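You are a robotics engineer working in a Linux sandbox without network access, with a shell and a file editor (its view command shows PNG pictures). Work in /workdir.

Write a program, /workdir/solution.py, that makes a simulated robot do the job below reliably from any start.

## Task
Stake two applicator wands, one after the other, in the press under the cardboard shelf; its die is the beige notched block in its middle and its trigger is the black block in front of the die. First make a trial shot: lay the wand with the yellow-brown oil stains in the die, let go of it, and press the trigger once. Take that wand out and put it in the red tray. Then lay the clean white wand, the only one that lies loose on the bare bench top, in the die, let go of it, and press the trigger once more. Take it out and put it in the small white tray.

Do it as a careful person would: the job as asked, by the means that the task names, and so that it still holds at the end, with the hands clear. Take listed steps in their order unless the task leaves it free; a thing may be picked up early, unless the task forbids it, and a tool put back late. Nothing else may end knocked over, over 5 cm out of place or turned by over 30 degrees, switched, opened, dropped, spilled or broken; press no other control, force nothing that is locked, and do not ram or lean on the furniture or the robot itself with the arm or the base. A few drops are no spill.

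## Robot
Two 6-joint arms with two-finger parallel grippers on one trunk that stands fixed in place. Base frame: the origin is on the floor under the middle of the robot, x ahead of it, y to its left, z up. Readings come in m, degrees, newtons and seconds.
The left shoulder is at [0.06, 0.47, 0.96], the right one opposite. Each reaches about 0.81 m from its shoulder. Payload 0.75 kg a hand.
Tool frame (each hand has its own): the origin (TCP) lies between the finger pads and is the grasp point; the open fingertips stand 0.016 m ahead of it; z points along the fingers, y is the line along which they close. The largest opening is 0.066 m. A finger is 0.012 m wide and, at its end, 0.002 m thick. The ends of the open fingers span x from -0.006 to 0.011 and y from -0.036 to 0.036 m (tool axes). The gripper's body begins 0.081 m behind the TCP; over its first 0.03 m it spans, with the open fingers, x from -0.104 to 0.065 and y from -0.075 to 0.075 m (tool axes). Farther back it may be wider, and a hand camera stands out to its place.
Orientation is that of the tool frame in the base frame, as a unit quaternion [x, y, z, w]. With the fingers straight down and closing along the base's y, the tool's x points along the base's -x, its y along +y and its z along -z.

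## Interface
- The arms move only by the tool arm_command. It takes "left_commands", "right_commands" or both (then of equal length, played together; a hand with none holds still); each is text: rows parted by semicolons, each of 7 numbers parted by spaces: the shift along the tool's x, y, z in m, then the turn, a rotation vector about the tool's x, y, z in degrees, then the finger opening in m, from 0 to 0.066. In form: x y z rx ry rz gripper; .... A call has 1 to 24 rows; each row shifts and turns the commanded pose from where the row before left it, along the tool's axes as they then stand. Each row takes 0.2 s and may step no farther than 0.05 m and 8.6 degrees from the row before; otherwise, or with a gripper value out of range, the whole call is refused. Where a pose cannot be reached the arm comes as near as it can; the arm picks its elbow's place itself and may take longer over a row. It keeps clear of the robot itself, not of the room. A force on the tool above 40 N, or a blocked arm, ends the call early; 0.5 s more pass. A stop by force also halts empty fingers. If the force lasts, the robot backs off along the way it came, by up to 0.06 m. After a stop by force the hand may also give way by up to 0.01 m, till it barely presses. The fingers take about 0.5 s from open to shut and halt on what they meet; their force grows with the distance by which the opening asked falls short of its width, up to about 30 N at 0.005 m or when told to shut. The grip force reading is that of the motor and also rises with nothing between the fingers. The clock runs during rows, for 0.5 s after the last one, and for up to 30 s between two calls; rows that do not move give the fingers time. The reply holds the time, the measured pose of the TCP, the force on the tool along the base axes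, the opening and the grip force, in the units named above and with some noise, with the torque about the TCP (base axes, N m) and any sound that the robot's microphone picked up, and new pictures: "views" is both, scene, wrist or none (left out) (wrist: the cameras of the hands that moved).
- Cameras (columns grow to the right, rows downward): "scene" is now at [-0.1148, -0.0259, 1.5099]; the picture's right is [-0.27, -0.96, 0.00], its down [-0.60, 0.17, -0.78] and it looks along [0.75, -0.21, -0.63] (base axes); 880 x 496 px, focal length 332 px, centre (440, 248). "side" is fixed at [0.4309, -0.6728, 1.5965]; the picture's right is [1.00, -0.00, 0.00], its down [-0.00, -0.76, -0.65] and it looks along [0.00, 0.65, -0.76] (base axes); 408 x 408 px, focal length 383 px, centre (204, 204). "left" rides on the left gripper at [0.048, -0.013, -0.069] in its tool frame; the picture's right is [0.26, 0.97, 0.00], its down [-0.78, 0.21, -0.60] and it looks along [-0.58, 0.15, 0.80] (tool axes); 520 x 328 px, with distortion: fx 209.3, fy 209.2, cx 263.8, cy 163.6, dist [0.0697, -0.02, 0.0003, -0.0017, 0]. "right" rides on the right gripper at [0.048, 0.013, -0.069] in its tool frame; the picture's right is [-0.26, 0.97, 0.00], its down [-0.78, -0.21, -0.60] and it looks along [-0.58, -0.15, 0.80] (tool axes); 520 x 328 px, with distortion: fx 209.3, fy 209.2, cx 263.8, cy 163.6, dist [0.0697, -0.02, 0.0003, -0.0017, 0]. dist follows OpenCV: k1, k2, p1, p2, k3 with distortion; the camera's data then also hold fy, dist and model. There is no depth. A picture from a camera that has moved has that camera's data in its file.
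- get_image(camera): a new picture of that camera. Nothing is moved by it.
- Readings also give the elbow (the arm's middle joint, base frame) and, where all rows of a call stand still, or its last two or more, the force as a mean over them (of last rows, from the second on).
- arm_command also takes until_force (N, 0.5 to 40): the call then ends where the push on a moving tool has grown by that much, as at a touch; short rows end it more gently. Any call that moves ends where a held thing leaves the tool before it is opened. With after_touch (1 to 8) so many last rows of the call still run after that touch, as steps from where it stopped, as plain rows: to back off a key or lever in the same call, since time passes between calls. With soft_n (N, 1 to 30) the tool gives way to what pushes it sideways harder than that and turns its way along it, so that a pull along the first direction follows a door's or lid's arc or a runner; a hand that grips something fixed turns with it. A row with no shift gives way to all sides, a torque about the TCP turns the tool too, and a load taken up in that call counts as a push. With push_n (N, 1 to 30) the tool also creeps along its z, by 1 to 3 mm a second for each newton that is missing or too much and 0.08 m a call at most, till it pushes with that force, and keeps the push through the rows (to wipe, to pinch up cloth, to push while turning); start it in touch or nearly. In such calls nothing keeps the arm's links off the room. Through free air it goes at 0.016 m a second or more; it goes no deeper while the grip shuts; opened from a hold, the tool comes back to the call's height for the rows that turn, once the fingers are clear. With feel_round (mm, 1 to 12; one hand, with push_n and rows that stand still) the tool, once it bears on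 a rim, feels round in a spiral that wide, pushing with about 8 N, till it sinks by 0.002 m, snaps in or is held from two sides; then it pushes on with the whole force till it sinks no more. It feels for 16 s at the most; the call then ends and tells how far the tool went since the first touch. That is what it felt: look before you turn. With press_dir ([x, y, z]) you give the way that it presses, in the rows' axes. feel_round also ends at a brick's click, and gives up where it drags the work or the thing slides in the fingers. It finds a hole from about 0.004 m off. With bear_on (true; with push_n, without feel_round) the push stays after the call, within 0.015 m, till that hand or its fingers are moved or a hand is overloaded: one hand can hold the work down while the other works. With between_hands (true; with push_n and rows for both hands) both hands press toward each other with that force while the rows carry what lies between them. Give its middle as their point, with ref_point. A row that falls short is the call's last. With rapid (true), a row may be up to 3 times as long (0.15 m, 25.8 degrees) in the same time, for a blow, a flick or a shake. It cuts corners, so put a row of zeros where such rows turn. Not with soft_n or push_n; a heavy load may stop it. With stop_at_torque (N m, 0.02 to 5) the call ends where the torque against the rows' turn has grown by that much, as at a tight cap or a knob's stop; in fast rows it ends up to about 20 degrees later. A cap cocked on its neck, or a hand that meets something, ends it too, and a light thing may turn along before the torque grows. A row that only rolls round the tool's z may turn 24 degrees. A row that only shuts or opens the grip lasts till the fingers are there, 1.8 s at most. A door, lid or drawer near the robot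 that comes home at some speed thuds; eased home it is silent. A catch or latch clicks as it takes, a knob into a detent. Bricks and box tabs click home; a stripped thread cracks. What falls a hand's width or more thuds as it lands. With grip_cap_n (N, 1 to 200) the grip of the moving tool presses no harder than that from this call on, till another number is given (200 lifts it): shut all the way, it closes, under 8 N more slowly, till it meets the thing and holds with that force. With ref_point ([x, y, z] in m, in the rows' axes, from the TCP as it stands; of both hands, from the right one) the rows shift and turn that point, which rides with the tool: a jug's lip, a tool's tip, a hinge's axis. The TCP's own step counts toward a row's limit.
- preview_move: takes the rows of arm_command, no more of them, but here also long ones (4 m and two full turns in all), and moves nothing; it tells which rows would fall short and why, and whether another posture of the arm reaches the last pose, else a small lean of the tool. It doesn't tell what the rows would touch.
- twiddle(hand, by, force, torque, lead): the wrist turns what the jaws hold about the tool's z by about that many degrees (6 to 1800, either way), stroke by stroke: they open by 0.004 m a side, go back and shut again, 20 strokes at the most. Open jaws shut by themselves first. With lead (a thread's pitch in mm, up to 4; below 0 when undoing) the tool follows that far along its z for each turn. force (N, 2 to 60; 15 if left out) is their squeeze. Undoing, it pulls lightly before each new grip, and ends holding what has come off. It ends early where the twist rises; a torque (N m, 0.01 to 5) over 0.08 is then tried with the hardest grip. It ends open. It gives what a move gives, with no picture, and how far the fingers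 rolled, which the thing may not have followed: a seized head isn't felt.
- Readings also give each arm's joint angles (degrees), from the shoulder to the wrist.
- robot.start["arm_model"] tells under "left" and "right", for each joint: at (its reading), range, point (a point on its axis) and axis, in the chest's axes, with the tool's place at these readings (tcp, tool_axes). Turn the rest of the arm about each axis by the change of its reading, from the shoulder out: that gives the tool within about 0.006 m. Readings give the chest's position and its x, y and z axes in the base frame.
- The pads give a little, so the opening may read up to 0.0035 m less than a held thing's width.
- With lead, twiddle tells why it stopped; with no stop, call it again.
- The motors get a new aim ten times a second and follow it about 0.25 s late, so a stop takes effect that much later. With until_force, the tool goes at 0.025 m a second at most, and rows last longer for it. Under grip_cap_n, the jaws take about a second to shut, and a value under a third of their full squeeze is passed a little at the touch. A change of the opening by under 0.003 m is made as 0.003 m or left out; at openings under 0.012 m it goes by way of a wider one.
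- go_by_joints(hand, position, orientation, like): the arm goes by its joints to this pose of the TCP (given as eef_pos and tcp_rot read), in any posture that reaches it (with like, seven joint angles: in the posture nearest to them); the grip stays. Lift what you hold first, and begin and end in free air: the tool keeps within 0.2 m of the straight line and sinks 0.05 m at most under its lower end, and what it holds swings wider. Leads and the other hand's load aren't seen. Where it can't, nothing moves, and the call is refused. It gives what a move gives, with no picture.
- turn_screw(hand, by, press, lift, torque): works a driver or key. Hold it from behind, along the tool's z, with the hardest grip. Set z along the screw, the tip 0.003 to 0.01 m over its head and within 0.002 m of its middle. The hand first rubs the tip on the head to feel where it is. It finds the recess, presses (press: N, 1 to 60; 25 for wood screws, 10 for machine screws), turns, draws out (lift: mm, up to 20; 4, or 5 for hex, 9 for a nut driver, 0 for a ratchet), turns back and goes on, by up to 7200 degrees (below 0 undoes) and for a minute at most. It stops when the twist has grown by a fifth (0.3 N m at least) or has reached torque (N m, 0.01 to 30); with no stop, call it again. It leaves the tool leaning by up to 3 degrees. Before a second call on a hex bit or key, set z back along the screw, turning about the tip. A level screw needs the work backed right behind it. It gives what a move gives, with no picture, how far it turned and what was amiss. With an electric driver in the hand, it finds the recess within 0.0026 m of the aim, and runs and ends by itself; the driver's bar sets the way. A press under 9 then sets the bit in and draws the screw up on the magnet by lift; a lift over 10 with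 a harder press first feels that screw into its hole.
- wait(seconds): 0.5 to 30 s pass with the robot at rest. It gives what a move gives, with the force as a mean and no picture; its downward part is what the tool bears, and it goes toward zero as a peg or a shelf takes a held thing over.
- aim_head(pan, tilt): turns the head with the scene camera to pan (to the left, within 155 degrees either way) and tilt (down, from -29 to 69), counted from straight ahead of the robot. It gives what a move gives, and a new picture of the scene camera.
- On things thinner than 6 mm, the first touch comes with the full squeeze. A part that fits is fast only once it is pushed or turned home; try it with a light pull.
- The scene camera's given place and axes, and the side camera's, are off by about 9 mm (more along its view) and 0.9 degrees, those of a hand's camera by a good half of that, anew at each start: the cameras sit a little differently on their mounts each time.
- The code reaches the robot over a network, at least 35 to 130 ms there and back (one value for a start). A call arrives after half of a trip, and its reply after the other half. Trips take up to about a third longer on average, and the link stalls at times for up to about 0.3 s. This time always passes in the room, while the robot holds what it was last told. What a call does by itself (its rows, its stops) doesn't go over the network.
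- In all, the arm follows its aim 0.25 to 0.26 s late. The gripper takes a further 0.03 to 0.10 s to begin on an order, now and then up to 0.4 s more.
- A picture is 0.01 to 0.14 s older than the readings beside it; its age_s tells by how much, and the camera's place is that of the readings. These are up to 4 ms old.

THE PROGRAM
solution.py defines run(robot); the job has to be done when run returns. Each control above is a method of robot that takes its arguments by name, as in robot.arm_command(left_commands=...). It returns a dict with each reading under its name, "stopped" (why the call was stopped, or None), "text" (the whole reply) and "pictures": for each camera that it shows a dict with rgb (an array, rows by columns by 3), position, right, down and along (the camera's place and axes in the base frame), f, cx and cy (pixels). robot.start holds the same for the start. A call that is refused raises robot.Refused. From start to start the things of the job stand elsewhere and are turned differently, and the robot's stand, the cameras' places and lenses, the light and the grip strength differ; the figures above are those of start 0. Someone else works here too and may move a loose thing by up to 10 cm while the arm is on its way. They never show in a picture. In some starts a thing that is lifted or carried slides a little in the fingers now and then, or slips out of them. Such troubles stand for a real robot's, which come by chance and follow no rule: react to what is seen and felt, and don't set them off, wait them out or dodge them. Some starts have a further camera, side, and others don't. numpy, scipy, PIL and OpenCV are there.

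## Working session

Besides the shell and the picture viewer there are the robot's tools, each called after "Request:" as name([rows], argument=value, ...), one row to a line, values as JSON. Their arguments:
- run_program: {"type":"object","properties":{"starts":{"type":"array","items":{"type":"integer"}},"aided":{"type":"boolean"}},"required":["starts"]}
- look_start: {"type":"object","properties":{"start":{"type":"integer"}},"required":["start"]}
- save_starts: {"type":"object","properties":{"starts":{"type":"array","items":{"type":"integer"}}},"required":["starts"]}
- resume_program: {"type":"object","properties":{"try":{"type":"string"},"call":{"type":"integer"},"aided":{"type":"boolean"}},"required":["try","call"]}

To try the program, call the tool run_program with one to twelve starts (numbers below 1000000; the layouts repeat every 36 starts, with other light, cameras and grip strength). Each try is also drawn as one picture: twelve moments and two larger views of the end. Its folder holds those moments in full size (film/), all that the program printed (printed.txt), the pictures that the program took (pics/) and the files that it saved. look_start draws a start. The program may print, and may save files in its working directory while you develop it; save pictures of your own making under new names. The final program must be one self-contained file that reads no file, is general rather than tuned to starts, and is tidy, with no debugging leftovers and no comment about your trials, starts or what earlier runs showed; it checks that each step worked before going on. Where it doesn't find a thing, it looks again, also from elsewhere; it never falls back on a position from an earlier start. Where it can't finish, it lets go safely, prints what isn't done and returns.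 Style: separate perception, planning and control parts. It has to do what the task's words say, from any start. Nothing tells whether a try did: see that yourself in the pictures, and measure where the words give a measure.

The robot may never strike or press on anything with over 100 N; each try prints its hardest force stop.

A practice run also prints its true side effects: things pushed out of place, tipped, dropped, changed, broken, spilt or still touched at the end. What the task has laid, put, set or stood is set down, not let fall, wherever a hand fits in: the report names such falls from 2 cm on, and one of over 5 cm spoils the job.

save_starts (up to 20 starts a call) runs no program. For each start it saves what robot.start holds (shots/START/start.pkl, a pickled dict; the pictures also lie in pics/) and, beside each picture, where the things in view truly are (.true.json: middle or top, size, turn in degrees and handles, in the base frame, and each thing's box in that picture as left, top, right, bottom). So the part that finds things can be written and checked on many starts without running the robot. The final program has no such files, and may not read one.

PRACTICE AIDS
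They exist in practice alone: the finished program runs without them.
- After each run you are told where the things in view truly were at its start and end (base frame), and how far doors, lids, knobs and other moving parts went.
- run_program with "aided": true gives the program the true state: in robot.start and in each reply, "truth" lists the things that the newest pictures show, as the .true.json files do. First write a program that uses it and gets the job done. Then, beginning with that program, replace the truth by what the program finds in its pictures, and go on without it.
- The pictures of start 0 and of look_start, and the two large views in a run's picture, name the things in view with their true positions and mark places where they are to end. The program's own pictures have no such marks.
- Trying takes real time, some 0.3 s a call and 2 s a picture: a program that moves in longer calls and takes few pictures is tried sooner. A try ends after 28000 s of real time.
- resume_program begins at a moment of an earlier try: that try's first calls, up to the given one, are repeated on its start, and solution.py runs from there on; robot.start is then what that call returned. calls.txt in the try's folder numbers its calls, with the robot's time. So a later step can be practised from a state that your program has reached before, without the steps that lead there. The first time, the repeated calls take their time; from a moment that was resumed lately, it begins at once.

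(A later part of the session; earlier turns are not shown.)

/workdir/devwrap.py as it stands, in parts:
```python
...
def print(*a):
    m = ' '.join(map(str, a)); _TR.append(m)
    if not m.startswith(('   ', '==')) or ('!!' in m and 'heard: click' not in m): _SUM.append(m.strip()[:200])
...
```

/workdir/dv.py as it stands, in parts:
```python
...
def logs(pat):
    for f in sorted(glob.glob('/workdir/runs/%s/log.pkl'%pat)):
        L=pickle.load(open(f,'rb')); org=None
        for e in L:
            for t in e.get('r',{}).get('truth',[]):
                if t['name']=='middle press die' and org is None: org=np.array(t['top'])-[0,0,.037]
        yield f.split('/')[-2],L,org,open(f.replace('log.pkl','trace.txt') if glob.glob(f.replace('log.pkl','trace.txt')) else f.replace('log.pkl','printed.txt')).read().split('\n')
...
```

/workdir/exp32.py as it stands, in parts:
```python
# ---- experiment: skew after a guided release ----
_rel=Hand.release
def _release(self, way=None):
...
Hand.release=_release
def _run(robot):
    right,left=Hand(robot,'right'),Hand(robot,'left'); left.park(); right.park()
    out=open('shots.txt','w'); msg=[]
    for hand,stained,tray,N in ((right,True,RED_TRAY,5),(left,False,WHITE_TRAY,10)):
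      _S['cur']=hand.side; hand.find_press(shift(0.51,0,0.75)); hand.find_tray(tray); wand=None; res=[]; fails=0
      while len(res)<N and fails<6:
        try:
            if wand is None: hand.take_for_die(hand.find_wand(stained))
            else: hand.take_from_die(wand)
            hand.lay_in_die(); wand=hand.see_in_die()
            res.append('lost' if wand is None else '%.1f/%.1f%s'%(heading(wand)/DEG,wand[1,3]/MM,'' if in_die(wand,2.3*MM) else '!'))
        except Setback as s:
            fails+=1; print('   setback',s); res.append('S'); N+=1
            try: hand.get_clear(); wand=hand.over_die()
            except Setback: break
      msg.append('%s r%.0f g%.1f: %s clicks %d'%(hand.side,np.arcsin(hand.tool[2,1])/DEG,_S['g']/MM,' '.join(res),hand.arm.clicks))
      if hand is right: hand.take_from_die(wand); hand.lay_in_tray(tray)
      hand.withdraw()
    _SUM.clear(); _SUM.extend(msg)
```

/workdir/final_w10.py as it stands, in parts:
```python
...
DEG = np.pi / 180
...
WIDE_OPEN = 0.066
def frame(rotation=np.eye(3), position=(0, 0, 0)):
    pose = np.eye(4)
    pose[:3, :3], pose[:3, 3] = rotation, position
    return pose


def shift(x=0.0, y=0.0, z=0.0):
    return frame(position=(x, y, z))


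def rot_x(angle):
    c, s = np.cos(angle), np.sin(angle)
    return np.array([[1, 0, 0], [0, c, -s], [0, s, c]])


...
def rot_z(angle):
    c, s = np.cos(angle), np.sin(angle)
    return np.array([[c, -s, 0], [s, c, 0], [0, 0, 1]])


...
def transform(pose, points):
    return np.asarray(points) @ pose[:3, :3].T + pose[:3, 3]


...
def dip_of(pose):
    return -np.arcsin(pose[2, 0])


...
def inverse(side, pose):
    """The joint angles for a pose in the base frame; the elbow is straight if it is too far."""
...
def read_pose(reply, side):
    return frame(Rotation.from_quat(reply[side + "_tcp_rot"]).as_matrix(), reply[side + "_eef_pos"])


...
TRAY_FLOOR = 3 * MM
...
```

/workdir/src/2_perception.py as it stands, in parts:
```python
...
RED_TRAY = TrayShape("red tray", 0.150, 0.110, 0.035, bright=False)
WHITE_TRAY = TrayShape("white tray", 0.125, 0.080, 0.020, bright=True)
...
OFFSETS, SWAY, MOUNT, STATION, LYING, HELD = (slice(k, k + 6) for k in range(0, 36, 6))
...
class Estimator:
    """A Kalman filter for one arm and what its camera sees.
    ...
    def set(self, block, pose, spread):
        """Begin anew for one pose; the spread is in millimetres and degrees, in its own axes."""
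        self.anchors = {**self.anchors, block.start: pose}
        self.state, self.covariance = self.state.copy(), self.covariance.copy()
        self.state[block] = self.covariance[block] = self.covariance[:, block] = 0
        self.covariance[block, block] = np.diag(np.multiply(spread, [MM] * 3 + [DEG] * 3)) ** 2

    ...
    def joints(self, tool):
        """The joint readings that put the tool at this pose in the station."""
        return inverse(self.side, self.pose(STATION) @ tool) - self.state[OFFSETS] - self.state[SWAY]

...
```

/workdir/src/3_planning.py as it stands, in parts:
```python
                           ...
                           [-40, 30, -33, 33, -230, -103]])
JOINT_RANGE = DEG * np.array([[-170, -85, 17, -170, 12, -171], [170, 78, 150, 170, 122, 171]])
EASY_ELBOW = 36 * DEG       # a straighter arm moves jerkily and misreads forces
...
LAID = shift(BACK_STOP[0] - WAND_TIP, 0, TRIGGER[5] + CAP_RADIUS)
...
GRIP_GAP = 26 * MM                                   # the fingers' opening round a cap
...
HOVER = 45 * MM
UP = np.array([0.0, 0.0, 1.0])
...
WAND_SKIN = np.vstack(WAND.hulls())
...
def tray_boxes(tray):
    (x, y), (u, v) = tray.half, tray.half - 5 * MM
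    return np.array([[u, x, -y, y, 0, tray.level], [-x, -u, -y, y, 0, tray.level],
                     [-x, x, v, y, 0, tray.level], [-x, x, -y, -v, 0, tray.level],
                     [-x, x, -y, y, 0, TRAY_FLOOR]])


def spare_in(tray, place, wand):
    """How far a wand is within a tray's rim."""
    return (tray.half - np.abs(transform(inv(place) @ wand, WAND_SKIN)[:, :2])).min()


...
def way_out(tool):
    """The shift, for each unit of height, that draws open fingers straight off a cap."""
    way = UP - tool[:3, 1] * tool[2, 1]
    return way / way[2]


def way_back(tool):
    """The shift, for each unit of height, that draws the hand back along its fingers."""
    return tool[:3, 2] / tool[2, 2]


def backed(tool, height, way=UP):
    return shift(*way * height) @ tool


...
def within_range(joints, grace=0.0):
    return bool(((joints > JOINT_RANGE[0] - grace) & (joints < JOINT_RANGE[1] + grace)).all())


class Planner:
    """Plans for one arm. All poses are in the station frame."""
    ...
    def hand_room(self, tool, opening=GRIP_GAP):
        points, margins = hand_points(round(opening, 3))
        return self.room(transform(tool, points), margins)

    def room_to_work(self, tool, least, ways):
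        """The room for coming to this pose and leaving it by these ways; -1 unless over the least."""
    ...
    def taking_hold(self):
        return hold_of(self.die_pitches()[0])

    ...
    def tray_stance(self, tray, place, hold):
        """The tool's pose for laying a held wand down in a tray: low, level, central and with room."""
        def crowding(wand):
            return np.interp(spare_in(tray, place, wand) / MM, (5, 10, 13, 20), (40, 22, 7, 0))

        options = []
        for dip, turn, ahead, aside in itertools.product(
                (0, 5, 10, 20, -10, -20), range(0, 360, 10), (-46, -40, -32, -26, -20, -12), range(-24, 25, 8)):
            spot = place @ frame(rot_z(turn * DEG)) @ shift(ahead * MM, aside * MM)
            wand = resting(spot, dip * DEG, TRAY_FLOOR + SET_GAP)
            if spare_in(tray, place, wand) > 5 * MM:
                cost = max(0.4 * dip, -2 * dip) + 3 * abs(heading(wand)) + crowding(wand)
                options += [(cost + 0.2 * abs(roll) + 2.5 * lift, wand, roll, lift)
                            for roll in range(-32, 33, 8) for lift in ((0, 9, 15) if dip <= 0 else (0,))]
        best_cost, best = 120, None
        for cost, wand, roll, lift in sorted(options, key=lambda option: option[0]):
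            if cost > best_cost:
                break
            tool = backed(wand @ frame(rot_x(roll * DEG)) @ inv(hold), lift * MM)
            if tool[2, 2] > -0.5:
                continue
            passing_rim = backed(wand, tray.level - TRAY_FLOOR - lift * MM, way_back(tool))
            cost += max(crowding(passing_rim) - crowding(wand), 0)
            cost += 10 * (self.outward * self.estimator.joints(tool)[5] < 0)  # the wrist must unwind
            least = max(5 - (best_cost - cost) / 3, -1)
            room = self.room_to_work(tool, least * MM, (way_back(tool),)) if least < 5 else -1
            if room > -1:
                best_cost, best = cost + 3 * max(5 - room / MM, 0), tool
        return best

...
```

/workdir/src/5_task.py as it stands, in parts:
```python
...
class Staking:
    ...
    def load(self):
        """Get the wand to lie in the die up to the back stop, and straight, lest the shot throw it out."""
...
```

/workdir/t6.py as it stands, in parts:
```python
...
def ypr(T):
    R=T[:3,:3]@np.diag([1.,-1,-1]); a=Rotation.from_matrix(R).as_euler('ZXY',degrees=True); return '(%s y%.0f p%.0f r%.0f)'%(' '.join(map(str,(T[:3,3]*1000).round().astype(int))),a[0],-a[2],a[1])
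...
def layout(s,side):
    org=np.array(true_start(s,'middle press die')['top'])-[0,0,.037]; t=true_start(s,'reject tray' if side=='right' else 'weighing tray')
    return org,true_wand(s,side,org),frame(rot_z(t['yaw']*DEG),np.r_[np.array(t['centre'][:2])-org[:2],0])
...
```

```bash
cd /workdir && cat > t75.py <<'E'
from t6 import *
s=11; side='left'
org,W,place=layout(s,side)
est=Estimator(side,st); est.set(STATION,shift(*org),(1,)*6); P=Planner(est); h=P.taking_hold()
for k,yaw in ((0,0),(3,0),(3,3),(4.8,0),(4.8,4.8),(6.5,1.5),(6.5,0),(6.5,-2)):
    w=shift(.03)@frame(rot_z(k*DEG))@shift(-.03)@LAID@frame(rot_z((yaw-k)*DEG))
    for roll in (30,34):
        tool=w@frame(rot_x(roll*DEG))@inv(h)
        if tool[2,1]*0+ypr(tool).count('r-')==0: tool=w@frame(rot_x(-roll*DEG))@inv(h)
        ways=(UP,way_out(tool))
        stages = [(tool, GRIP_GAP), (backed(tool, HOVER, ways[-1]), WIDE_OPEN),(backed(tool, HOVER / 2, ways[0]), GRIP_GAP), (backed(tool, HOVER, ways[0]), GRIP_GAP)]
        print(k,yaw,ypr(tool),[('%.0f'%(est.joints(p)[2]/DEG),within_range(est.joints(p)),round(P.hand_room(p,o)*1000,1)) for p,o in stages],(est.joints(tool)/DEG).round())
E
python t75.py
```

```text
0 0 (-23 5 54 y-0 p35 r-30) [('31', True, np.float64(-1.5)), ('43', True, np.float64(11.9)), ('31', True, np.float64(20.0)), ('30', True, np.float64(20.1))] [-55.  76.  31.  25.  33.  99.]
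0 0 (-23 5 54 y0 p35 r-34) [('36', True, np.float64(-2.2)), ('49', True, np.float64(10.9)), ('36', True, np.float64(19.3)), ('36', True, np.float64(20.1))] [-54.  74.  36.  27.  26.  96.]
3 0 (-23 2 54 y0 p35 r-30) [('29', True, np.float64(-2.5)), ('42', True, np.float64(12.8)), ('29', True, np.float64(20.0)), ('29', True, np.float64(20.1))] [-55.  77.  29.  25.  33.  99.]
3 0 (-23 3 54 y0 p35 r-34) [('35', True, np.float64(-3.2)), ('48', True, np.float64(11.5)), ('35', True, np.float64(19.3)), ('35', True, np.float64(20.1))] [-54.  75.  35.  26.  27.  96.]
3 3 (-23 2 54 y3 p35 r-30) [('27', False, np.float64(-2.5)), ('41', True, np.float64(15.4)), ('27', True, np.float64(20.0)), ('26', True, np.float64(20.1))] [-56.  78.  27.  28.  36.  95.]
3 3 (-23 2 54 y3 p35 r-34) [('33', True, np.float64(-3.2)), ('47', True, np.float64(14.4)), ('33', True, np.float64(19.3)), ('33', True, np.float64(20.1))] [-55.  76.  33.  30.  29.  90.]
4.8 0 (-23 1 54 y-0 p35 r-30) [('28', True, np.float64(-2.5)), ('41', True, np.float64(13.3)), ('28', True, np.float64(20.0)), ('28', True, np.float64(20.1))] [-55.  77.  28.  25.  34. 100.]
4.8 0 (-23 1 54 y0 p35 r-34) [('34', True, np.float64(-3.2)), ('47', True, np.float64(12.0)), ('34', True, np.float64(19.3)), ('34', True, np.float64(20.1))] [-54.  75.  34.  26.  27.  96.]
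4.8 4.8 (-23 0 54 y5 p35 r-30) [('24', False, np.float64(-2.5)), ('39', True, np.float64(17.5)), ('24', True, np.float64(20.0)), ('24', True, np.float64(20.1))] [-56.  79.  24.  29.  38.  93.]
4.8 4.8 (-23 1 54 y5 p35 r-34) [('31', True, np.float64(-3.2)), ('46', True, np.float64(16.5)), ('31', True, np.float64(19.3)), ('31', True, np.float64(20.1))] [-56.  77.  31.  32.  31.  87.]
6.5 1.5 (-23 -1 54 y1 p35 r-30) [('26', False, np.float64(-2.5)), ('40', True, np.float64(15.1)), ('26', True, np.float64(20.0)), ('26', True, np.float64(20.1))] [-55.  78.  26.  26.  35.  98.]
6.5 1.5 (-23 0 54 y1 p35 r-34) [('33', True, np.float64(-3.2)), ('46', True, np.float64(13.8)), ('33', True, np.float64(19.3)), ('32', True, np.float64(20.1))] [-55.  76.  33.  28.  29.  93.]
6.5 0 (-22 0 54 y-0 p35 r-30) [('27', True, np.float64(-2.5)), ('41', True, np.float64(13.6)), ('28', True, np.float64(20.0)), ('27', True, np.float64(20.1))] [-55.  78.  27.  25.  34. 100.]
6.5 0 (-22 0 54 y0 p35 r-34) [('33', True, np.float64(-3.2)), ('47', True, np.float64(12.4)), ('34', True, np.float64(19.3)), ('33', True, np.float64(20.1))] [-54.  76.  33.  26.  27.  96.]
6.5 -2 (-22 0 54 y-2 p35 r-30) [('29', True, np.float64(-2.5)), ('41', True, np.float64(11.7)), ('29', True, np.float64(20.0)), ('28', True, np.float64(20.1))] [-54.  77.  29.  22.  33. 103.]
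6.5 -2 (-22 0 54 y-2 p35 r-34) [('34', True, np.float64(-3.2)), ('47', True, np.float64(10.5)), ('34', True, np.float64(19.3)), ('34', True, np.float64(20.1))] [-54.  75.  34.  23.  26. 101.]
```

```bash
cd /workdir && python - <<'E'
import pickle
st=pickle.load(open('shots/0/start.pkl','rb'))
m=st['arm_model']['left']
print(type(m), m.keys() if isinstance(m,dict) else len(m))
js=m['joints'] if isinstance(m,dict) and 'joints' in m else m
for j in js: print(j)
print(st['left_joint angles'])
E
grep -h "take_from_die\|lay_in_die" -A12 runs/041_start60023/trace.txt | grep "sink\|slide" | tail -8 | cut -c1-150; cat > t76.py <<'E'
from dv import *
for pat in ('02[5-9]*','03*','041*'):
  for name,L,org,T in logs(pat):
    J=np.array([inverse('left',read_pose(e['r'],'left'))/DEG for e in L if 'r' in e]); A=np.array([e['r']['left_joint angles'] for e in L if 'r' in e])
    if J[:,1].max()>72: k=J[:,1].argmax(); print(name,J[k].round(1),A[k])
E
python t76.py
```

```text
<class 'dict'> dict_keys(['at', 'range', 'point', 'axis', 'slides', 'tcp', 'tool_axes'])
at
range
point
axis
slides
tcp
tool_axes
[51.5, 14.7, 0.0, 73.2, 0.0, 92.8, 51.4]
   #226 sink(2) ([-23.   -0.5  54.9] y-0 p35 r0) err [0.  0.2 0.7] rot 0.6 e67
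   #319 slide(1) ([-28.    4.5  84.8] y2 p34 r-30) err [ 1.1 -0.6  0.2] rot 0.5 e31
   #323 sink(3) ([-25.    4.5  72.8] y2 p35 r-30) err [0.2 0.3 0.4] rot 0.9 e30
   #341 slide(1) ([-20.5  55.4 150.3] y-0 p36 r-30) err [ 1.2 -1.5  3.5] rot 0.4 e50
   #347 slide(1) ([-21.9  55.9 144.6] y0 p35 r-30) err [ 0.7 -1.8  3.6] rot 0.4 e51
   #354 slide(1) ([-21.2  56.2 144.8] y0 p35 r-30) err [ 1.6 -1.9  4. ] rot 0.3 e50
   #359 slide(1) ([-22.4  55.1 145.6] y0 p35 r-30) err [ 1.7 -2.4  4.5] rot 0.2 e50
   #365 slide(1) ([-21.6  56.  144.9] y0 p35 r-30) err [ 1.2 -1.8  3.8] rot 0.2 e50
025_start20011 [-54.   75.9  30.2  23.2  33.9  97.6] [ 54.   64.7   0.   41.3 -23.3  34.  -97.6]
025_start47 [-55.4  76.   29.7  25.4  34.  101.2] [  55.4   64.7    0.    41.1  -25.5   33.9 -101.2]
025_start49 [-56.2  77.   28.3  28.2  34.4  92.8] [ 56.2  65.7   0.   39.7 -28.2  34.3 -92.7]
026_start30037 [-56.4  76.8  27.7  28.8  36.1  90.9] [ 56.4  65.7   0.   38.9 -28.9  36.1 -90.9]
031_start42007 [-54.4  77.2  26.6  22.5  37.9  97.8] [ 54.4  66.    0.   37.6 -22.5  38.1 -97.8]
031_start42023 [-55.5  75.9  29.9  26.4  33.7  99.9] [ 55.5  64.6   0.   41.2 -26.5  33.7 -99.9]
031_start42025 [-56.7  77.4  27.   30.2  36.6  89.6] [ 56.7  66.    0.   38.5 -30.4  36.4 -89.4]
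036_start50035 [-53.8  75.3  29.8  22.   35.2  98.8] [ 53.8  64.1   0.   41.1 -22.1  35.1 -98.7]
041_start60023 [-55.6  75.8  29.   26.2  35.4  99. ] [ 55.6  64.6   0.   40.2 -26.3  35.5 -98.9]
041_start60043 [-54.   75.7  30.7  22.8  33.5  97.9] [ 54.   64.4   0.   42.  -22.8  33.4 -98. ]
```

```bash
cd /workdir && python - <<'E'
import pickle
st=pickle.load(open('shots/0/start.pkl','rb'))
m=st['arm_model']['left']
print(m['at'],m['range'])
E
sed -n 60,94p src/1_geometry.py; grep -n "== left" runs/041_start60023/trace.txt | head -30; awk '/== left lay_in_die/{p=1} p' runs/041_start60023/trace.txt | head -50 | cut -c1-160
```

```text
[51.5, 14.75, 0.0, 73.16, -0.01, 92.82, 51.38] [[-175.0, 175.0], [-104.0, 70.0], [0.0, 0.0], [2.0, 178.0], [-175.0, 175.0], [-105.0, 126.0], [-175.0, 175.0]]
def step_of(pose):
    return np.r_[pose[:3, 3], Rotation.from_matrix(pose[:3, :3]).as_rotvec()]


def transform(pose, points):
    return np.asarray(points) @ pose[:3, :3].T + pose[:3, 3]


def heading(pose):
    return np.arctan2(pose[1, 0], pose[0, 0])


def dip_of(pose):
    return -np.arcsin(pose[2, 0])


def level(pose):
    return frame(rot_z(heading(pose)), pose[:3, 3])


def attitude(yaw, pitch=0.0, roll=0.0):
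    """Fingers down with the camera towards yaw, then pointing forward by pitch, left by roll."""
    return rot_z(yaw) @ rot_x(roll) @ rot_y(-pitch) @ np.diag([1.0, -1.0, -1.0])


def forward(side, joints):
    """The tool's pose in the base frame for azimuth, shoulder, elbow, roll, bend and spin."""
    upper = rot_z(joints[0]) @ rot_y(joints[1])
    fore = upper @ rot_y(joints[2])
    tool = fore @ rot_z(joints[3]) @ rot_y(joints[4]) @ rot_z(joints[5])
    return frame(tool, SHOULDER[side] + UPPER_ARM * upper[:, 2] + FOREARM * fore[:, 2]
                 + HAND * tool[:, 2])


def inverse(side, pose):
306:== left find_press #250
312:== left find_tray #258
319:== left find_wand #260
323:== left take_loose #262
346:== left put_down #283
352:== left release #290
355:== left take_loose #295
376:== left lay_in_die #316
395:== left release #328
400:== left take_from_die #334
402:== left get_clear #334
403:== left over_die #335
407:== left take_from_die #337
409:== left get_clear #337
412:== left over_die #342
416:== left take_from_die #344
418:== left get_clear #344
421:== left over_die #348
425:== left take_from_die #350
427:== left get_clear #350
430:== left over_die #355
434:== left take_from_die #357
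436:== left get_clear #357
439:== left over_die #360
443:== left take_from_die #362
445:== left get_clear #362
448:== left over_die #366
== left lay_in_die #316
   #317 travel(1) ([-33.8   4.4 107.8] y2 p35 r-30) err [ 1.2 -1.5  1.3] rot 0.2 e33
   #318 held q0.89 ([-24.4  -1.8 101.4] h0.1 d5.0) true [ -9  -2 100] err [1.  0.3 0. ] tilt 95 intool [ 1.4  0.1 12.3]
   #318 press q0.68 tool ([-33.    2.5 109.8] y3 p34 r-30)
   #319 slide(1) ([-28.    4.5  84.8] y2 p34 r-30) err [ 1.1 -0.6  0.2] rot 0.5 e31
   #320 held q0.89 ([-18.4  -0.7  77.1] h0.2 d5.3) true [-3  0 76] err [ 1.  -0.7 -0.5] tilt 96 intool [ 1.4  0.2 12.4]
   #320 press q0.67 tool ([-26.5   3.7  85.4] y3 p34 r-30)
   #321 creep ask [ 0.6  0.9 -9. ] got [ 0.8  0.9 -9. ]
   #322 creep ask [ 0.6 -0.1 -3.1] got [ 0.2 -0.5 -1.7]
   #323 creep ask [ 0.5  0.4 -1.9] got [ 0.7  0.7 -1.5]
   #323 sink(3) ([-25.    4.5  72.8] y2 p35 r-30) err [0.2 0.3 0.4] rot 0.9 e30
   #324 held q0.95 ([-16.5   0.4  65. ] h0.0 d5.3) true [-1  0 64] err [ 0.9  0.4 -0.5] tilt 95 intool [ 1.3  0.3 12.3]
   #324 press q0.65 tool ([-24.6   4.5  73.4] y2 p34 r-29)
   #325 creep ask [ 1.4  0.1 -7.7] got [ 1.   0.2 -9.3]
   #326 creep ask [ 1.2 -0.1 -1.3] got [ 0.8  0.  -0.3]
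   #326 sink(2) ([-22.5   4.6  62.8] y2 p35 r-30) err [-0.3  0.2  1. ] rot 1.0 e29
   #327 held q0.84 ([-14.4   0.2  55.1] h0.5 d5.6) true [ 1  1 53] err [ 1.  -0.6  0.5] tilt 96 intool [ 1.4  0.2 12.4]
   #327 press q0.64 tool ([-22.7   4.6  63.3] y3 p34 r-29)
   #327 sink(0) ([-22.6   4.6  62.8] y2 p35 r-30) err [-0.1  0.   0.6] rot 0.9 e29
== left release #328
   #331 lift_off(2) got [ 1.6 -1.3  3.9] e29
   #332 slide(1) ([-23.5  30.  107.9] y3 p34 r-29) err [ 0.8 -0.7  2.6] rot 0.2 e41
   #334 press q0.72 tool ([-23.9  29.3 110.7] y3 p34 r-29)
   #334 lying q0.82 ([-14.6  -4.4  46. ] h4.8 d0.1) true [ 1 -2 46] err [ 0.8 -1.  -0. ] tilt 90 intool [-34.6  -1.9  64.9]
== left take_from_die #334
   setback the left hand has no way to get at the wand
== left get_clear #334
== left over_die #335
   #336 travel(1) ([-22.8  30.5  98.8] y-0 p35 r-30) err [ 2.3 -0.9  6.3] rot 0.6 e44
   #337 press q0.73 tool ([-20.5  29.6 105.3] y-0 p36 r-30)
   #337 lying q0.78 ([-14.5  -4.4  46. ] h4.6 d0.1) true [ 1 -2 46] err [ 1.  -1.1 -0.1] tilt 90 intool [-34.8  -0.1  59.2]
== left take_from_die #337
   setback the left hand has no way to get at the wand
== left get_clear #337
   #340 lift_off(3) got [-0.1 -1.1  3.9] e44
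   #341 slide(1) ([-20.5  55.4 150.3] y-0 p36 r-30) err [ 1.2 -1.5  3.5] rot 0.4 e50
== left over_die #342
   #343 travel(1) ([-22.8  30.5  98.8] y-0 p35 r-30) err [ 0.9 -0.   0.5] rot 0.4 e44
   #344 press q0.72 tool ([-21.8  30.2  99.6] y0 p35 r-30)
   #344 lying q0.77 ([-14.6  -4.5  46. ] h4.7 d0.1) true [ 1 -2 46] err [ 0.9 -1.1 -0.1] tilt 90 intool [-30.8   3.6  56.3]
== left take_from_die #344
   setback the left hand has no way to get at the wand
== left get_clear #344
   #346 lift_off(2) got [-0.1 -2.8  2.8] e43
   #347 slide(1) ([-21.9  55.9 144.6] y0 p35 r-30) err [ 0.7 -1.8  3.6] rot 0.4 e51
== left over_die #348
   #349 travel(1) ([-22.8  30.5  98.8] y-0 p35 r-30) err [1.4 0.  0.8] rot 0.4 e44
   #350 press q0.73 tool ([-21.2  30.5  99.8] y0 p35 r-30)
   #350 lying q0.76 ([-14.5  -4.5  46. ] h4.7 d0.1) true [ 1 -2 46] err [ 0.9 -1.1 -0.1] tilt 90 intool [-31.5   3.8  56.2]
== left take_from_die #350
```

```bash
cd /workdir && cat t60.py; cat > t77.py <<'E'
from t6 import *
for s in eval(sys.argv[1]):
  for side in ('right','left'):
    org,W,place=layout(s,side); shape=RED_TRAY if side=='right' else WHITE_TRAY
    est=Estimator(side,st); est.set(STATION,shift(*org),(1,)*6); P=Planner(est); P.obstacles['tray']=(place,tray_boxes(shape)); h=P.taking_hold()
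    T=P.tray_stance(shape,place,h); j=est.joints(T)/DEG; w=T@h
    print(s,side[0],ypr(T),'s%.0f e%.0f'%(j[1],j[2]),'room%.1f spare%.0f dip%.0f gap%.1f'%(1000*P.room_to_work(T,-1,(way_back(T),)),1000*spare_in(shape,place,w),dip_of(w)/DEG,1000*(transform(w,WAND_SKIN)[:,2].min()-TRAY_FLOOR)))
E
(python t77.py "range(0,36,2)" > tmp/a.txt &  python t77.py "range(1,36,2)" > tmp/b.txt; wait); sort -n tmp/a.txt tmp/b.txt > tmp/tray_old.txt; awk '{split($10,a,"e"); if (a[2]<36) print}' tmp/tray_old.txt
```

```text
from t6 import *
for s in eval(sys.argv[1]):
    m='%2d'%s
    for side in ('right','left'):
        org,W,place=layout(s,side); shape=RED_TRAY if side=='right' else WHITE_TRAY
        est=Estimator(side,st); est.set(STATION,shift(*org),(1,)*6); P=Planner(est); P.obstacles['tray']=(place,tray_boxes(shape))
        h=P.taking_hold(); t1=time.time(); T=P.tray_stance(shape,place,h)
        if T is None: m+=' NONE'; continue
        w=T@h; low=transform(w,WAND_SKIN)[:,2].min()
        gap=min(distances(transform(backed(T,z,way_back(T))@h,WAND_SKIN),place,tray_boxes(shape)[:4]).min() for z in np.arange(0,.045,.003))
        m+=' | sp%2.0f gap%4.1f room%4.1f low%2.0f dip%3.0f e%3.0f t%.1f'%(1000*spare_in(shape,place,w),1000*gap,1000*P.room_to_work(T,-1,(way_back(T),)),1000*low,dip_of(w)/DEG,est.joints(T)[2]/DEG,time.time()-t1)
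    print(m)
0 r (131 -317 39 y171 p12 r-30) s74 e33 room7.2 spare33 dip20 gap2.7
22 r (79 -329 24 y103 p35 r0) s76 e34 room6.9 spare22 dip-0 gap2.5
31 r (112 -333 40 y96 p15 r0) s76 e24 room7.4 spare22 dip20 gap2.5
34 r (141 -343 25 y99 p30 r0) s75 e32 room5.3 spare21 dip5 gap2.5
```

```bash
cd /workdir && python - <<'E'
def sub(f,a,b):
    s=open(f).read(); assert s.count(a)==1,(f,a,s.count(a)); open(f,'w').write(s.replace(a,b))
PL='src/3_planning.py'
sub(PL,'[170, 78, 150,','[170, 80, 150,')
sub(PL,'''            cost += 10 * (self.outward * self.estimator.joints(tool)[5] < 0)  # the wrist must unwind
''','''            joints = self.estimator.joints(tool)
            cost += max(EASY_ELBOW - joints[2], 0) / DEG + 10 * (self.outward * joints[5] < 0)  # a wound wrist
''')
E
(python t77.py "range(0,36,2)" > tmp/a.txt &  python t77.py "range(1,36,2)" > tmp/b.txt; wait); sort -n tmp/a.txt tmp/b.txt > tmp/tray_new.txt; diff tmp/tray_old.txt tmp/tray_new.txt; python t74.py "[11]" | tail -1
```

```text
2c2
< 0 r (131 -317 39 y171 p12 r-30) s74 e33 room7.2 spare33 dip20 gap2.7
---
> 0 r (124 -314 39 y171 p12 r-30) s72 e37 room7.2 spare25 dip20 gap2.7
46c46
< 22 r (79 -329 24 y103 p35 r0) s76 e34 room6.9 spare22 dip-0 gap2.5
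---
> 22 r (87 -331 25 y83 p30 r0) s67 e49 room5.3 spare21 dip5 gap2.5
64c64
< 31 r (112 -333 40 y96 p15 r0) s76 e24 room7.4 spare22 dip20 gap2.5
---
> 31 r (121 -331 40 y112 p14 r-15) s68 e41 room7.2 spare21 dip20 gap2.5
70c70
< 34 r (141 -343 25 y99 p30 r0) s75 e32 room5.3 spare21 dip5 gap2.5
---
> 34 r (133 -344 25 y99 p30 r0) s73 e37 room6.6 spare27 dip5 gap2.5
    11 [(-6, '(-22 10 54 y-6 p35 r-30) e36'), (-3, '(-22 7 54 y-3 p35 r-30) e34'), (0, '(-23 5 54 y-0 p35 r-30) e31'), (3, '(-23 2 54 y0 p35 r-30) e29'), (6.5, '(-23 -1 54 y1 p35 r-30) e26')]
```

```bash
cd /workdir && python - <<'E'
def sub(f,a,b):
    s=open(f).read(); assert s.count(a)==1,(f,a,s.count(a)); open(f,'w').write(s.replace(a,b))
sub('src/3_planning.py','''            cost += max(EASY_ELBOW - joints[2], 0) / DEG + 10 * (self.outward * joints[5] < 0)  # a wound wrist
''','''            cost += max(EASY_ELBOW - joints[2], 0) / DEG
            cost += 10 * (self.outward * joints[5] < 0)  # the wrist must unwind
''')
s=open('exp32.py').read(); i=s.index('_rel=Hand'); j=s.index('def _run')
open('exp33.py','w').write(s[:i]+"_S['g']=0\n"+s[j:].replace('RED_TRAY,5','RED_TRAY,4'))
E
./mk.sh dev exp33.py
```

```text
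1691 solution.py
```

Request:
run_program(starts=[60043,60023,60020,60025], aided=true)

```text
start 60043: the program ran to its end; ended at 1041 s after 668 calls; force stops 0; side effects: none; picture: runs/042_start60043/film.png
truly, at the start (base frame, m): oil-stained wand middle [0.515, -0.397, 0.759], turned 0.0 degrees; middle press die top [0.535, -0.093, 0.787], turned -90.0 degrees; middle press trigger middle [0.524, -0.105, 0.785], slid to -0.0 (shut 0.0, open 0.003); reject tray middle [0.644, -0.401, 0.767], turned 146.0 degrees; applicator wand middle [0.545, 0.216, 0.759], turned -71.0 degrees; weighing tray middle [0.65, 0.285, 0.76], turned 0.0 degrees; staking pin middle [0.561, -0.172, 0.796], slid to -0.0 (shut 0.0, open 0.006); flocked tip middle [0.511, 0.205, 0.759], turned -71.0 degrees; masking tape roll middle [0.654, 0.158, 0.803], turned -20.0 degrees; square bottle cap middle [0.535, 0.327, 0.763], turned -42.0 degrees; wide tape roll middle [0.653, 0.156, 0.772], turned -70.0 degrees; wand stem middle [0.746, 0.069, 0.905], turned 128.0 degrees; wand stem middle [0.746, -0.048, 0.905], turned 146.0 degrees; wand stem middle [0.758, 0.019, 0.905], turned 118.0 degrees; wand stem middle [0.744, 0.045, 0.905], turned -72.0 degrees
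truly, at the end (base frame, m): oil-stained wand middle [0.647, -0.405, 0.763], turned -165.0 degrees; middle press die top [0.535, -0.093, 0.787], turned -90.0 degrees; middle press trigger middle [0.524, -0.105, 0.785], slid to -0.0 (shut 0.0, open 0.003); reject tray middle [0.644, -0.401, 0.767], turned 146.0 degrees; applicator wand middle [0.537, -0.093, 0.796], turned 91.0 degrees; weighing tray middle [0.65, 0.285, 0.76], turned 0.0 degrees; square bottle cap middle [0.535, 0.327, 0.763], turned -42.0 degrees; masking tape roll middle [0.654, 0.158, 0.803], turned -20.0 degrees; staking pin middle [0.561, -0.172, 0.796], slid to -0.0 (shut 0.0, open 0.006); wide tape roll middle [0.653, 0.156, 0.772], turned -70.0 degrees; staking pin middle [0.561, -0.039, 0.796], slid to -0.0 (shut 0.0, open 0.006); wand stem middle [0.746, 0.069, 0.905], turned 128.0 degrees; fan head middle [0.592, 0.522, 0.878], turned to -0.0 degrees (shut 0.0, open 45.0); fan rotor middle [0.592, 0.528, 0.88], turned to 0.0 degrees (shut 0.0, open 360.0); flocked tip middle [0.572, -0.092, 0.796], turned 91.0 degrees; wand stem middle [0.744, 0.045, 0.905], turned -72.0 degrees
truly, parts that move: middle press trigger slides from 0 (shut) to 3 (open) mm: -0 at the start, -0 to 0.7 on the way, -0 at the end; staking pin slides from 0 (shut) to 6 (open) mm: -0 at the start, -0 to -0 on the way, -0 at the end; fan head turns from 0 (shut) to 45 (open) degrees: -0 at the start, -0 to -0 on the way, -0 at the end; fan rotor turns from 0 (shut) to 360 (open) degrees: 0 at the start, 0 to 0 on the way, 0 at the end; middle press air lever turns from 90 (shut) to 0 (open) degrees: 0 at the start, 0 to 0 on the way, 0 at the end; fan switch slides from 0 (shut) to 12 (open) mm: 0 at the start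, 0 to 0 on the way, 0 at the end
right r-1 g0.0: 1.0/-0.5 0.5/-0.5 1.0/1.3 -0.3/-0.8 clicks 0 | left r30 g0.0: 3.2/-4.0 0.4/-1.4 S -1.3/-0.1 1.7/-2.4 0.7/-2.0 S -0.2/-0.3 -0.5/-0.0 0.7/-0.7 -0.5/-0.1 0.6/-0.5 clicks 0 | calls 668 cpu 101

start 60023: the program ran to its end; ended at 939 s after 632 calls; force stops 0; side effects: none; picture: runs/042_start60023/film.png
truly, at the start (base frame, m): oil-stained wand middle [0.515, -0.397, 0.759], turned 0.0 degrees; middle press die top [0.535, -0.093, 0.787], turned -90.0 degrees; middle press trigger middle [0.524, -0.105, 0.785], slid to -0.0 (shut 0.0, open 0.003); reject tray middle [0.612, -0.439, 0.767], turned 84.0 degrees; applicator wand middle [0.545, 0.216, 0.759], turned -71.0 degrees; weighing tray middle [0.65, 0.285, 0.76], turned 0.0 degrees; flocked tip middle [0.511, 0.205, 0.759], turned -71.0 degrees; staking pin middle [0.561, -0.039, 0.796], slid to -0.0 (shut 0.0, open 0.006); masking tape roll middle [0.654, 0.158, 0.803], turned -20.0 degrees; square bottle cap middle [0.535, 0.327, 0.763], turned -42.0 degrees; wide tape roll middle [0.653, 0.156, 0.772], turned -70.0 degrees; staking pin middle [0.561, -0.172, 0.796], slid to -0.0 (shut 0.0, open 0.006); wand stem middle [0.746, 0.069, 0.905], turned 128.0 degrees; wand stem middle [0.758, 0.019, 0.905], turned 118.0 degrees; wand stem middle [0.744, 0.045, 0.905], turned -72.0 degrees; wand stem middle [0.746, -0.048, 0.905], turned 146.0 degrees
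truly, at the end (base frame, m): oil-stained wand middle [0.669, -0.476, 0.763], turned 53.0 degrees; middle press die top [0.535, -0.093, 0.787], turned -90.0 degrees; middle press trigger middle [0.524, -0.105, 0.785], slid to -0.0 (shut 0.0, open 0.003); reject tray middle [0.675, -0.466, 0.767], turned 82.0 degrees; applicator wand middle [0.537, -0.093, 0.796], turned -89.0 degrees; weighing tray middle [0.65, 0.285, 0.76], turned 0.0 degrees; square bottle cap middle [0.535, 0.327, 0.763], turned -42.0 degrees; masking tape roll middle [0.654, 0.158, 0.803], turned -20.0 degrees; staking pin middle [0.561, -0.172, 0.796], slid to -0.0 (shut 0.0, open 0.006); wide tape roll middle [0.653, 0.156, 0.772], turned -70.0 degrees; staking pin middle [0.561, -0.039, 0.796], slid to -0.0 (shut 0.0, open 0.006); wand stem middle [0.746, 0.069, 0.905], turned 128.0 degrees; fan head middle [0.592, 0.522, 0.878], turned to -0.0 degrees (shut 0.0, open 45.0); fan rotor middle [0.592, 0.528, 0.88], turned to 0.0 degrees (shut 0.0, open 360.0); flocked tip middle [0.571, -0.092, 0.796], turned -89.0 degrees; wand stem middle [0.744, 0.045, 0.905], turned -72.0 degrees
truly, parts that move: middle press trigger slides from 0 (shut) to 3 (open) mm: -0 at the start, -0 to 0.1 on the way, -0 at the end; staking pin slides from 0 (shut) to 6 (open) mm: -0 at the start, -0 to -0 on the way, -0 at the end; fan head turns from 0 (shut) to 45 (open) degrees: -0 at the start, -0 to -0 on the way, -0 at the end; fan rotor turns from 0 (shut) to 360 (open) degrees: 0 at the start, 0 to 0 on the way, 0 at the end; middle press air lever turns from 90 (shut) to 0 (open) degrees: 0 at the start, 0 to 0 on the way, 0 at the end; fan switch slides from 0 (shut) to 12 (open) mm: 0 at the start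, 0 to 0 on the way, 0 at the end
right r-0 g0.0: 0.2/0.3 -0.4/0.4 0.6/1.2 -1.3/1.2 clicks 0 | left r30 g0.0: 2.6/-2.6 0.2/-0.6 0.5/-0.6 0.3/-1.0 -0.1/-1.3 -0.4/-1.0 -0.0/-0.7 0.4/-0.9 -2.1/1.2 0.1/-0.4 clicks 0 | calls 632 cpu 93

start 60020: the program ran to its end; ended at 994 s after 701 calls; force stops 0; side effects: none; picture: runs/042_start60020/film.png
truly, at the start (base frame, m): oil-stained wand middle [0.515, -0.347, 0.759], turned 0.0 degrees; middle press die top [0.535, -0.043, 0.787], turned -90.0 degrees; middle press trigger middle [0.524, -0.055, 0.785], slid to -0.0 (shut 0.0, open 0.003); reject tray middle [0.714, -0.452, 0.767], turned 142.0 degrees; applicator wand middle [0.544, 0.266, 0.759], turned -71.0 degrees; weighing tray middle [0.65, 0.335, 0.76], turned 0.0 degrees; flocked tip middle [0.511, 0.255, 0.759], turned -71.0 degrees; staking pin middle [0.561, -0.122, 0.796], slid to -0.0 (shut 0.0, open 0.006); masking tape roll middle [0.654, 0.208, 0.803], turned -20.0 degrees; square bottle cap middle [0.535, 0.377, 0.763], turned -42.0 degrees; wide tape roll middle [0.653, 0.206, 0.772], turned -70.0 degrees; wand stem middle [0.746, 0.119, 0.905], turned 128.0 degrees; wand stem middle [0.758, 0.07, 0.905], turned 118.0 degrees; wand stem middle [0.744, 0.095, 0.905], turned -72.0 degrees; wand stem middle [0.746, 0.002, 0.905], turned 146.0 degrees
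truly, at the end (base frame, m): oil-stained wand middle [0.719, -0.442, 0.763], turned 72.0 degrees; middle press die top [0.535, -0.043, 0.787], turned -90.0 degrees; middle press trigger middle [0.524, -0.055, 0.785], slid to -0.0 (shut 0.0, open 0.003); reject tray middle [0.714, -0.452, 0.767], turned 142.0 degrees; applicator wand middle [0.536, -0.042, 0.796], turned 90.0 degrees; weighing tray middle [0.65, 0.335, 0.76], turned 0.0 degrees; square bottle cap middle [0.535, 0.377, 0.763], turned -42.0 degrees; masking tape roll middle [0.654, 0.208, 0.803], turned -20.0 degrees; staking pin middle [0.561, -0.122, 0.796], slid to -0.0 (shut 0.0, open 0.006); wide tape roll middle [0.653, 0.206, 0.772], turned -70.0 degrees; staking pin middle [0.561, 0.011, 0.796], slid to -0.0 (shut 0.0, open 0.006); wand stem middle [0.746, 0.119, 0.905], turned 128.0 degrees; fan head middle [0.592, 0.572, 0.878], turned to -0.0 degrees (shut 0.0, open 45.0); fan rotor middle [0.592, 0.578, 0.88], turned to 0.0 degrees (shut 0.0, open 360.0); flocked tip middle [0.571, -0.042, 0.796], turned 90.0 degrees; wand stem middle [0.744, 0.095, 0.905], turned -72.0 degrees
truly, parts that move: middle press trigger slides from 0 (shut) to 3 (open) mm: -0 at the start, -0 to 0.9 on the way, -0 at the end; staking pin slides from 0 (shut) to 6 (open) mm: -0 at the start, -0 to -0 on the way, -0 at the end; fan head turns from 0 (shut) to 45 (open) degrees: -0 at the start, -0 to -0 on the way, -0 at the end; fan rotor turns from 0 (shut) to 360 (open) degrees: 0 at the start, 0 to 0 on the way, 0 at the end; middle press air lever turns from 90 (shut) to 0 (open) degrees: 0 at the start, 0 to 0 on the way, 0 at the end; fan switch slides from 0 (shut) to 12 (open) mm: 0 at the start,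 0 to 0 on the way, 0 at the end
right r-0 g0.0: -1.9/1.6 -1.7/1.4 0.3/1.7 0.8/1.4 clicks 0 | left r17 g0.0: 1.2/-1.9! 0.8/-0.8 0.2/-0.9 -0.5/0.3 4.6/-3.8 3.3/-3.1 3.9/-3.4 1.1/-1.5 2.3/-1.7 0.0/0.2 clicks 0 | calls 701 cpu 95

start 60025: the program ran to its end; ended at 648 s after 375 calls; force stops 0; side effects: none; picture: runs/042_start60025/film.png
truly, at the start (base frame, m): oil-stained wand middle [0.515, -0.397, 0.759], turned 0.0 degrees; middle press die top [0.535, -0.093, 0.787], turned -90.0 degrees; middle press trigger middle [0.524, -0.105, 0.785], slid to -0.0 (shut 0.0, open 0.003); reject tray middle [0.627, -0.394, 0.767], turned -1.0 degrees; applicator wand middle [0.545, 0.216, 0.759], turned -71.0 degrees; weighing tray middle [0.65, 0.285, 0.76], turned 0.0 degrees; staking pin middle [0.561, -0.172, 0.796], slid to -0.0 (shut 0.0, open 0.006); flocked tip middle [0.511, 0.205, 0.759], turned -71.0 degrees; masking tape roll middle [0.654, 0.158, 0.803], turned -20.0 degrees; square bottle cap middle [0.535, 0.327, 0.763], turned -42.0 degrees; wide tape roll middle [0.653, 0.156, 0.772], turned -70.0 degrees; wand stem middle [0.746, 0.069, 0.905], turned 128.0 degrees; wand stem middle [0.746, -0.048, 0.905], turned 146.0 degrees; wand stem middle [0.758, 0.019, 0.905], turned 118.0 degrees; wand stem middle [0.744, 0.045, 0.905], turned -72.0 degrees; wand stem middle [0.771, -0.049, 0.905], turned 178.0 degrees
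truly, at the end (base frame, m): oil-stained wand middle [0.625, -0.402, 0.762], turned -112.0 degrees; middle press die top [0.535, -0.093, 0.787], turned -90.0 degrees; middle press trigger middle [0.524, -0.105, 0.785], slid to -0.0 (shut 0.0, open 0.003); reject tray middle [0.627, -0.394, 0.767], turned -1.0 degrees; applicator wand middle [0.539, -0.101, 0.8], turned 112.0 degrees; weighing tray middle [0.65, 0.285, 0.76], turned 0.0 degrees; square bottle cap middle [0.535, 0.327, 0.763], turned -42.0 degrees; masking tape roll middle [0.654, 0.158, 0.803], turned -20.0 degrees; staking pin middle [0.561, -0.172, 0.796], slid to -0.0 (shut 0.0, open 0.006); wide tape roll middle [0.653, 0.156, 0.772], turned -70.0 degrees; staking pin middle [0.561, -0.039, 0.796], slid to -0.0 (shut 0.0, open 0.006); wand stem middle [0.746, 0.069, 0.905], turned 128.0 degrees; fan head middle [0.592, 0.522, 0.878], turned to -0.0 degrees (shut 0.0, open 45.0); flocked tip middle [0.569, -0.084, 0.806], turned 112.0 degrees; fan rotor middle [0.592, 0.528, 0.88], turned to 0.0 degrees (shut 0.0, open 360.0); wand stem middle [0.744, 0.045, 0.905], turned -72.0 degrees
truly, parts that move: middle press trigger slides from 0 (shut) to 3 (open) mm: -0 at the start, -0 to -0 on the way, -0 at the end; staking pin slides from 0 (shut) to 6 (open) mm: -0 at the start, -0 to -0 on the way, -0 at the end; fan head turns from 0 (shut) to 45 (open) degrees: -0 at the start, -0 to -0 on the way, -0 at the end; fan rotor turns from 0 (shut) to 360 (open) degrees: 0 at the start, 0 to 0 on the way, 0 at the end; middle press air lever turns from 90 (shut) to 0 (open) degrees: 0 at the start, 0 to 0 on the way, 0 at the end; fan switch slides from 0 (shut) to 12 (open) mm: 0 at the start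, 0 to 0 on the way, 0 at the end
right r1 g0.0: -1.5/1.9 -2.7/0.7 -3.4/1.4 -3.0/1.3 clicks 0 | left r30 g0.0: 5.6/-6.0! S S S S S S clicks 1 | calls 375 cpu 65
```

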